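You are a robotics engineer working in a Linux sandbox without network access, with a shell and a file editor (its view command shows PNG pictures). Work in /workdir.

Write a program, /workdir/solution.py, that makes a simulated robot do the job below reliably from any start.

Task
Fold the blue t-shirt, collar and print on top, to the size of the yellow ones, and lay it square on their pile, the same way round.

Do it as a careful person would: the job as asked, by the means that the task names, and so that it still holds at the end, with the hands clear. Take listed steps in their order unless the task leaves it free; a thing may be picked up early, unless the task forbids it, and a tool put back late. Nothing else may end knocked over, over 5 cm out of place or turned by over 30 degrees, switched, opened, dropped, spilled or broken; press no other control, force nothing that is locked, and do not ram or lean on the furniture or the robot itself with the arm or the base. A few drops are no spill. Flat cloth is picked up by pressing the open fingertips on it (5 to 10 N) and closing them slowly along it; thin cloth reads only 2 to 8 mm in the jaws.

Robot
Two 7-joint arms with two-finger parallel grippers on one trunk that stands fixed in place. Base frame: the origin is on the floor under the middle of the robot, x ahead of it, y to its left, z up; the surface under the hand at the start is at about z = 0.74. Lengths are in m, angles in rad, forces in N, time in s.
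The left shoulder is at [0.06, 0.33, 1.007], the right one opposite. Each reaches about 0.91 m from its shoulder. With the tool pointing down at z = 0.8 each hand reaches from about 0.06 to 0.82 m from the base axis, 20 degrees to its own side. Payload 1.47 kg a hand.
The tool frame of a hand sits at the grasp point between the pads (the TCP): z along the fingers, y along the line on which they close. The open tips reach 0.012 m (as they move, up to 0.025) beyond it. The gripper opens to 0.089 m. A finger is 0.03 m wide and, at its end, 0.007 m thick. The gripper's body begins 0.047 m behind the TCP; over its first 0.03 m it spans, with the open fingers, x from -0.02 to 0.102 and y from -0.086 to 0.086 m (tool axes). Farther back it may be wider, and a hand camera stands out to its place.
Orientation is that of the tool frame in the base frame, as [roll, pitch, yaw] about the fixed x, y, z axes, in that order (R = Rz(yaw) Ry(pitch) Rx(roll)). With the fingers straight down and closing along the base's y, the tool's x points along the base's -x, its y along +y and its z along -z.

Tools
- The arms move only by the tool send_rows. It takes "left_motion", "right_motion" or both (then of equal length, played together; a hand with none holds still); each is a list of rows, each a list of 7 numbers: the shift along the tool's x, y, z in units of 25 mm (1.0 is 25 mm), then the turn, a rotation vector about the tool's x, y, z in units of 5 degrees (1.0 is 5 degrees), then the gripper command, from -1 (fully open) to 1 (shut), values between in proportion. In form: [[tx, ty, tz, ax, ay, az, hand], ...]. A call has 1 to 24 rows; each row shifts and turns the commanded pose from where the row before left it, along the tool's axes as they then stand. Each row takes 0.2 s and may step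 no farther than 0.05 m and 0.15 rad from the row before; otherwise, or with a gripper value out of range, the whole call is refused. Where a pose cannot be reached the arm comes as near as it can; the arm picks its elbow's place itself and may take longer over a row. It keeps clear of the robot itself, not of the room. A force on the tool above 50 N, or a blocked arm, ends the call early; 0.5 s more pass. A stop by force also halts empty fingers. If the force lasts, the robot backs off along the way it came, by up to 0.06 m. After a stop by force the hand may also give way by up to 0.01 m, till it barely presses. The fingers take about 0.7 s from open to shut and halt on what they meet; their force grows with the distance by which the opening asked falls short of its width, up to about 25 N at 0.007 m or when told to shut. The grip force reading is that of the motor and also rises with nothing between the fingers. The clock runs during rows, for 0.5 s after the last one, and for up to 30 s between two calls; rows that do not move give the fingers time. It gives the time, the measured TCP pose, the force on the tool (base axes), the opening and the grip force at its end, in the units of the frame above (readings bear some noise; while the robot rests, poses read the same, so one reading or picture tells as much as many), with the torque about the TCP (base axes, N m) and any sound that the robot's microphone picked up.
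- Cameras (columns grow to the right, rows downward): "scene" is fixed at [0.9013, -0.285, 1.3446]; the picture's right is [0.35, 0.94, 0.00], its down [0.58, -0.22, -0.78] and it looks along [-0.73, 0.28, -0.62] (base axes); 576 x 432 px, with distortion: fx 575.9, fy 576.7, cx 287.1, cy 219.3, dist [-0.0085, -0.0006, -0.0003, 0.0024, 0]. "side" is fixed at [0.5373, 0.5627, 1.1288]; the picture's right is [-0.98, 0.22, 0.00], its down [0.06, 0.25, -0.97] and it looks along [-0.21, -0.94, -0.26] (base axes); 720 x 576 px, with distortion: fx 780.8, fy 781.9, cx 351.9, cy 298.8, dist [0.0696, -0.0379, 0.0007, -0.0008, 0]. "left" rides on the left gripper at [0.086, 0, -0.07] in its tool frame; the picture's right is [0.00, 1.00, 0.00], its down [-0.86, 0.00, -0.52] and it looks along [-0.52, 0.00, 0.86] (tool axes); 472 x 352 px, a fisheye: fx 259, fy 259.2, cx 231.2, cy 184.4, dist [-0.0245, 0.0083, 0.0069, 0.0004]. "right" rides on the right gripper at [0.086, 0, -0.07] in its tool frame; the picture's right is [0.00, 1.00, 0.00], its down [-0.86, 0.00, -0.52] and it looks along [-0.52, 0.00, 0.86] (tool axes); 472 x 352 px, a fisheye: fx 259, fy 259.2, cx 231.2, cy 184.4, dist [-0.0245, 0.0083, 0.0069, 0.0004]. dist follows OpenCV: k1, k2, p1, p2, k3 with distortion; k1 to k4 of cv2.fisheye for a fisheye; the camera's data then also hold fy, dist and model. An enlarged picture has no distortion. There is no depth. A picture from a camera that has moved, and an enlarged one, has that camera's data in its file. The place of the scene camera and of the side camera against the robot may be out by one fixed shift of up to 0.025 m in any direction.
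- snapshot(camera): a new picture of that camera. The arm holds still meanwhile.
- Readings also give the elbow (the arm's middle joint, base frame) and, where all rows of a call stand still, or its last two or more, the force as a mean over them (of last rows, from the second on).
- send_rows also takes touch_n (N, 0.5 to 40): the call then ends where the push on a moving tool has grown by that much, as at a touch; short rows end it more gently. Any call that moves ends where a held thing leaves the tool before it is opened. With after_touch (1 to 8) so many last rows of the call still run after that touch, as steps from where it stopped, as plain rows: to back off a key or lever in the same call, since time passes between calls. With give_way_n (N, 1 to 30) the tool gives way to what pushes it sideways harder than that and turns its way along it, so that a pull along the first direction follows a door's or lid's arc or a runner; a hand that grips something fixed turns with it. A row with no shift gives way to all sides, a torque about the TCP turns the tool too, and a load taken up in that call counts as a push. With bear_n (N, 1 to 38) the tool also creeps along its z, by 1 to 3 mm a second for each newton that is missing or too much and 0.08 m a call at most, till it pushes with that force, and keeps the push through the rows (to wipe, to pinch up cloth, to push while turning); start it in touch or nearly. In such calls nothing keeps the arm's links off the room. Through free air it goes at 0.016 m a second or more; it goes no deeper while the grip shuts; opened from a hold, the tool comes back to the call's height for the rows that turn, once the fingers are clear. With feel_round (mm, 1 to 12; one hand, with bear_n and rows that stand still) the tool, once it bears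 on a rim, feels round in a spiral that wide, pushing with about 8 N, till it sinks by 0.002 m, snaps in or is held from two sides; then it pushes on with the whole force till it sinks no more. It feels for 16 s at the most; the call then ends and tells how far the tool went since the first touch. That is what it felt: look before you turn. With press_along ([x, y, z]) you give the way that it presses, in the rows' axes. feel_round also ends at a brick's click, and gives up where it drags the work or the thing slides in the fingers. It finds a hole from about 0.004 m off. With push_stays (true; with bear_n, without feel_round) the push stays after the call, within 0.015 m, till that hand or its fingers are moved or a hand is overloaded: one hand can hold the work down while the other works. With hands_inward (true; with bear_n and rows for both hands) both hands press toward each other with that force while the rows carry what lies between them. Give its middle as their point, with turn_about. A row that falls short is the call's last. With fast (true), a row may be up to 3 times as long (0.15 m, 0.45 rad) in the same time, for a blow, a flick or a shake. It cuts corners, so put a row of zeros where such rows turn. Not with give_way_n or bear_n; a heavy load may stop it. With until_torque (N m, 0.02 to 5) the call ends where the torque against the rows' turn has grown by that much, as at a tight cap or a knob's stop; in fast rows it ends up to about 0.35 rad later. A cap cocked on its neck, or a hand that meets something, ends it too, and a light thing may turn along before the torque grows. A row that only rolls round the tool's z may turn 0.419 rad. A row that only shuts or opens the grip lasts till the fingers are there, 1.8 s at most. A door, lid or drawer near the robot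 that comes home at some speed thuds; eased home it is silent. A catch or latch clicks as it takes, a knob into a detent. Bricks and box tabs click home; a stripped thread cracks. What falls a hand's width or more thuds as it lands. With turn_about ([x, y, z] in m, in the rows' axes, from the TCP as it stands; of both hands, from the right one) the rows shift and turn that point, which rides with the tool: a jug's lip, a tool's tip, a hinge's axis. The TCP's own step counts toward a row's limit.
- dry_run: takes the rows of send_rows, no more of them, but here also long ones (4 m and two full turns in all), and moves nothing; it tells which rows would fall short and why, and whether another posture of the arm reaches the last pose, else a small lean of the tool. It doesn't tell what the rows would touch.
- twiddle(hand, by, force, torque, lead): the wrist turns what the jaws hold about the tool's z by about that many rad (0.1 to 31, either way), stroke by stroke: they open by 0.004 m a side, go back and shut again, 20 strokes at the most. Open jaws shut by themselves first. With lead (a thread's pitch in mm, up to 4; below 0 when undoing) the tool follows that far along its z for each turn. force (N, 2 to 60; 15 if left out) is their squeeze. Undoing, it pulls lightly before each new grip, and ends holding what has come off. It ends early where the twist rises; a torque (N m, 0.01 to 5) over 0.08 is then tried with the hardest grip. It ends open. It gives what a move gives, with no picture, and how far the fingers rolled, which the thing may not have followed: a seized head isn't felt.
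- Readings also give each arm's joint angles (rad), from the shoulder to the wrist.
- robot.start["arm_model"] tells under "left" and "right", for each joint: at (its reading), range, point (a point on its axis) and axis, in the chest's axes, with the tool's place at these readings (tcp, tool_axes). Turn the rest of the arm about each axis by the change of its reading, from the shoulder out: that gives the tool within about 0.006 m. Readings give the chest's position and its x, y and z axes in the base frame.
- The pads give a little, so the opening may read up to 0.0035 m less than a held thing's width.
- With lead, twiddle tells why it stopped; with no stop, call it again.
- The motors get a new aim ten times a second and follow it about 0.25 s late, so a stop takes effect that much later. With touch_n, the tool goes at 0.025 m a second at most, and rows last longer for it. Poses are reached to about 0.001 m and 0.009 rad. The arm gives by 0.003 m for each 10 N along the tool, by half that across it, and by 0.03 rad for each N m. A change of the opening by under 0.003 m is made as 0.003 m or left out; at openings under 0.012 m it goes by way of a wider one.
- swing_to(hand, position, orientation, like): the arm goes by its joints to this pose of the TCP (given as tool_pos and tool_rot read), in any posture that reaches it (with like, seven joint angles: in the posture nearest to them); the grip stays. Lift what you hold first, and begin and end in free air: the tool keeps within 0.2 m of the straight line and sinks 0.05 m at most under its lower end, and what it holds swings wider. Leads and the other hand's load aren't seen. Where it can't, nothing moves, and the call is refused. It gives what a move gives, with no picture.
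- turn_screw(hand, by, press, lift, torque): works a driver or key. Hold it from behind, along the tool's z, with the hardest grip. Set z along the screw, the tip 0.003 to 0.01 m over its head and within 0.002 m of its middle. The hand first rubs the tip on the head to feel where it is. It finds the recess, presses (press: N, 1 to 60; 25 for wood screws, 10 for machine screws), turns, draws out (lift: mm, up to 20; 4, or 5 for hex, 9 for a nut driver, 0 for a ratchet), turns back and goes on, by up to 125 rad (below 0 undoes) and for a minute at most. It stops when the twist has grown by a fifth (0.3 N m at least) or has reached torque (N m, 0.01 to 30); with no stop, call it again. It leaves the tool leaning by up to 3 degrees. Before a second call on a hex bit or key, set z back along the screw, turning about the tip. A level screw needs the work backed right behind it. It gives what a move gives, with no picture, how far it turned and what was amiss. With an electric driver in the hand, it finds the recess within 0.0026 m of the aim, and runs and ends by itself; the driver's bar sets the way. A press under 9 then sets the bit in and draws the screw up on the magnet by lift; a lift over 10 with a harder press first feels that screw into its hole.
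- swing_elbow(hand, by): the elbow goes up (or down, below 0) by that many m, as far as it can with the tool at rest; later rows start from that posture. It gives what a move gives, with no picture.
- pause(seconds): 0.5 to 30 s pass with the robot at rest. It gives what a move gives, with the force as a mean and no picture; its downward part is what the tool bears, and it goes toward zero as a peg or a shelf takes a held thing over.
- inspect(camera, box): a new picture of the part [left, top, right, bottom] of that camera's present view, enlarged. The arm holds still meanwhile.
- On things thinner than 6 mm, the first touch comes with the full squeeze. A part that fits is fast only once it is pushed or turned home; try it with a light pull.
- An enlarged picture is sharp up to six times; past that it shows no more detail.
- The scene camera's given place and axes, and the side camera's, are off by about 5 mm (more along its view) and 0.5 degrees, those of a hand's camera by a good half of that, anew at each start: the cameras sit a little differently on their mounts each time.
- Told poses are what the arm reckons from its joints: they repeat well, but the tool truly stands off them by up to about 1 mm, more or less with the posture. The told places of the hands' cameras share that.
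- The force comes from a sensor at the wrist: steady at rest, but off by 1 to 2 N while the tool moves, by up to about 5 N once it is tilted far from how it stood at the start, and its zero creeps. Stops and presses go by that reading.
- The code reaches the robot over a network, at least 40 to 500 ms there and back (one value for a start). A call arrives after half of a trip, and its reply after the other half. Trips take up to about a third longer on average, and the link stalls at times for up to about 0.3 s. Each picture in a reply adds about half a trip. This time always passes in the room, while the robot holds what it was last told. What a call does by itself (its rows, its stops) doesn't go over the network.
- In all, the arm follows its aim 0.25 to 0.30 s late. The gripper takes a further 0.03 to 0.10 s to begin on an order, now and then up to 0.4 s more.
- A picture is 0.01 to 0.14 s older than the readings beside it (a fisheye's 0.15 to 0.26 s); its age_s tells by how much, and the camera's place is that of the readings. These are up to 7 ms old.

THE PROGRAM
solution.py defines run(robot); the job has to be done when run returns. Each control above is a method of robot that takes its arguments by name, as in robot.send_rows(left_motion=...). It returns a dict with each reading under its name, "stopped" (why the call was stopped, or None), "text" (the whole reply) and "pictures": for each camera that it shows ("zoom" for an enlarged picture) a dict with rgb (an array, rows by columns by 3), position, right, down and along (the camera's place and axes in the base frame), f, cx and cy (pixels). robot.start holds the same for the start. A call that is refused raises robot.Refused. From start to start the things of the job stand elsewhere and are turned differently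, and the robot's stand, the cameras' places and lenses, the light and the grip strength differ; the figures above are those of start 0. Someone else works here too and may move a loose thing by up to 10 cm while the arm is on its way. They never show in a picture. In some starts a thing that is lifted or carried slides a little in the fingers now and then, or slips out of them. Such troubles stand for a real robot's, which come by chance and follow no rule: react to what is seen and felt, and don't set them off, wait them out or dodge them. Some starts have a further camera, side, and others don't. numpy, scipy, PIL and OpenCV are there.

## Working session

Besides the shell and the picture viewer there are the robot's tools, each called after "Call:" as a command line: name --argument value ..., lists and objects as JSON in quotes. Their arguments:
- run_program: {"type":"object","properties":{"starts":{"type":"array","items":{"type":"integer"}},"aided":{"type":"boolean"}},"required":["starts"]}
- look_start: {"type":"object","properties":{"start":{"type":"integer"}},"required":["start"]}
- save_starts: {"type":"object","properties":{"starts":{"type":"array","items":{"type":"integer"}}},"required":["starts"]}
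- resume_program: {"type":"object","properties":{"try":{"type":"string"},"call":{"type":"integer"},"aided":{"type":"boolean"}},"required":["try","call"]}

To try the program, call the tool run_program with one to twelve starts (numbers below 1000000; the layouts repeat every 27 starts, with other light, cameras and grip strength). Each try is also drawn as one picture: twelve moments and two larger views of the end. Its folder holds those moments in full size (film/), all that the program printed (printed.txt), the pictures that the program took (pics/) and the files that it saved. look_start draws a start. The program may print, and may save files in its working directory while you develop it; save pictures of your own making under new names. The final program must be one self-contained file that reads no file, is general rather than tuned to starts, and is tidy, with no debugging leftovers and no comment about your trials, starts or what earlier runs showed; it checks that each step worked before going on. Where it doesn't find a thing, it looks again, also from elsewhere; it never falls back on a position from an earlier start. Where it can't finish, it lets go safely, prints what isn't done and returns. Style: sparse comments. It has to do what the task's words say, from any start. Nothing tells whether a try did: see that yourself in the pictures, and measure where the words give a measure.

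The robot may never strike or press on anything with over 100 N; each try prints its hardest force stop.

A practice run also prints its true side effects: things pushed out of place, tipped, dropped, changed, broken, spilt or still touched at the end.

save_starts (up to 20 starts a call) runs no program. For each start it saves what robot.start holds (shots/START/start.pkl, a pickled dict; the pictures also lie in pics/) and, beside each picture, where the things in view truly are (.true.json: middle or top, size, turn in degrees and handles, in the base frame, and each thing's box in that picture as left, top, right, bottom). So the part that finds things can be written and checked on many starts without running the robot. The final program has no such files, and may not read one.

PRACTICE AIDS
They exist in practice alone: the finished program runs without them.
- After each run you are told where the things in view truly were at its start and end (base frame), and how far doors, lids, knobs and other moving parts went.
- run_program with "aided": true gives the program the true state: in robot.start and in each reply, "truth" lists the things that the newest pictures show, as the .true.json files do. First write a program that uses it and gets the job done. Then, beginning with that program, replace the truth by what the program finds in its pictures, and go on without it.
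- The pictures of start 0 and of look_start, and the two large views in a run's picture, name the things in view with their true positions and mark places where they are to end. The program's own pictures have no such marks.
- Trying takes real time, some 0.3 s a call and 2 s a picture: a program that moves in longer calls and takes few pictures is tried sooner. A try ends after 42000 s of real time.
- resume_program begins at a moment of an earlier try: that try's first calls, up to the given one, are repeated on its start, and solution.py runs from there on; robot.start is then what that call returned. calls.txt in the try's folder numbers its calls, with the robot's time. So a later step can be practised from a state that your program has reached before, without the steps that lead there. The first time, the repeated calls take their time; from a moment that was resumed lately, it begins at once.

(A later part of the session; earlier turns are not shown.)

View /workdir/v/fin051.png

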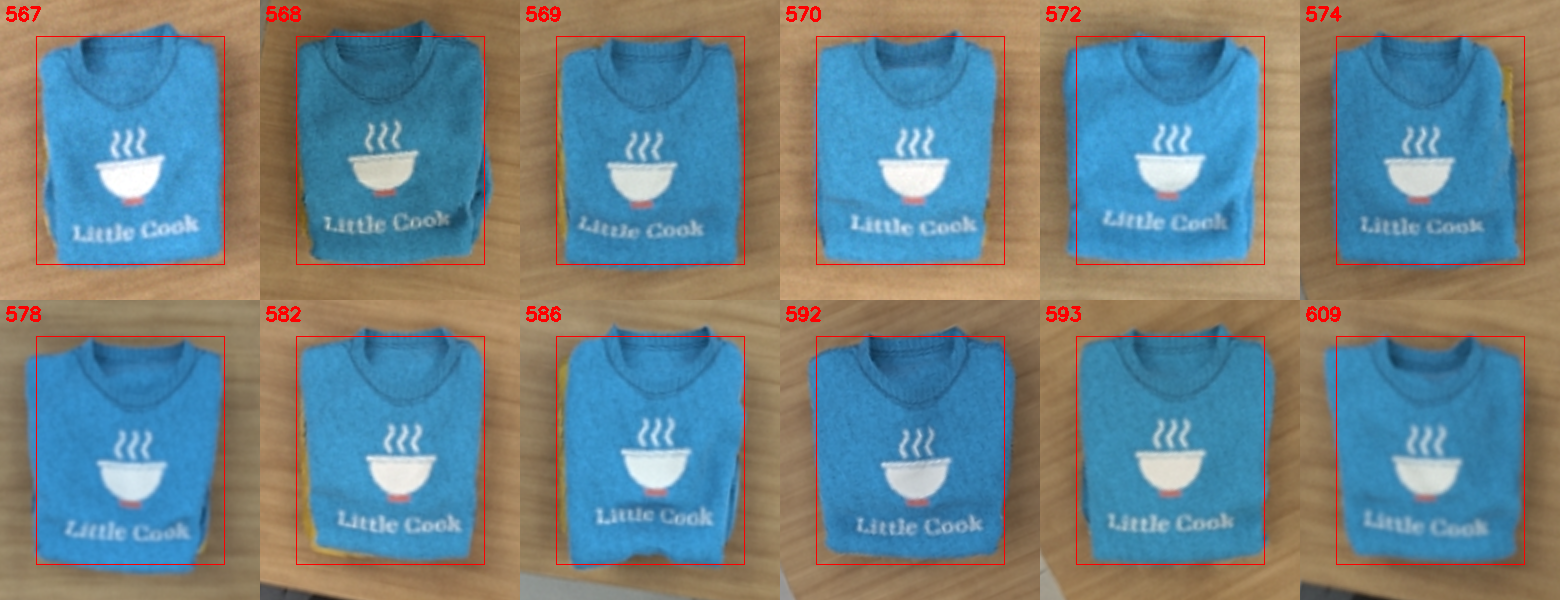

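View /workdir/v/b.png

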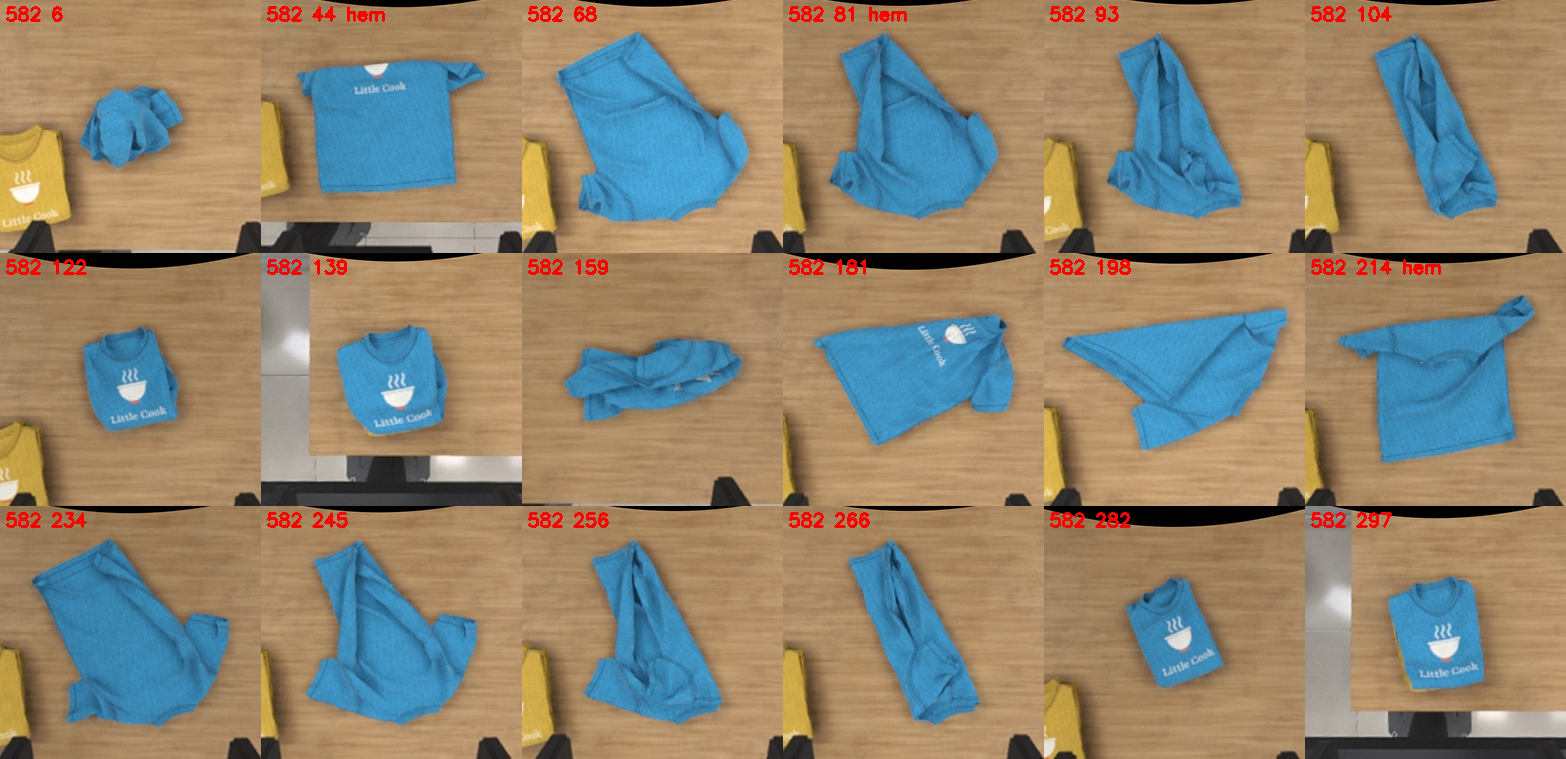

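```bash
cd /workdir && cmp solution.py runs/051_start567/solution.py && echo same-as-tested; python3 -m py_compile solution.py && echo compiles; grep -n "open(\|truth\|pickle\|V\[\|print(" solution.py; grep -n "#" solution.py
```

```text
same-as-tested
compiles
599:def height_of_print(views):
822:            self.pile_height = height_of_print([(sight, mask), (second, biggest(second.yellow() & self.table))]) + 0.006
1180:            print('The blue t-shirt lies folded on the pile.')
1183:            print(f'Attempt {attempt} failed: {trouble}.')
1189:    print('Not done: the blue t-shirt does not lie neatly folded on the pile.')
19:TIP = 0.025          # shut fingertips beyond the TCP
20:FULL = 0.089         # widest opening
21:WRIST_REACH = 0.638  # shoulder to wrist, with a margin
22:LOW_REACH = 0.855    # shoulder to fingertips on the table, with the forearm still well above it
27:# The flat shirt, measured from the middle of its collar end: toward the hem, and to one side.
31:HANGING = np.array([-0.005, 0.016])  # what hanging adds to its folded length and width
32:EASE = 0.021                         # how far a side fold eases outward after it is made
33:CHOOSY_UNTIL, TRY_UNTIL = 1500.0, 2800.0  # by the robot's clock
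69:# ---------------------------------------------------------------- arms
289:# ---------------------------------------------------------------- pictures
402:# ---------------------------------------------------------------- shapes
551:        if 0.66 * HEM < high - low < 0.88 * HEM:  # just one corner is turned in
565:            if np.abs(flanks).max() < 0.035 or hem.u[0] < 0.82:  # it slants where the shirt hung by one of its corners
593:    elif u < 0.25 and out > 0.16:  # the blunter a tucked sleeve, the sooner it pulls the side along
620:# ---------------------------------------------------------------- handling cloth
764:# ---------------------------------------------------------------- the job
773:    # -- looking
866:    # -- gripping
917:    # -- the steps
1081:        back = 0.0  # how far to draw the strip nearer first, so that the hem is within reach
```

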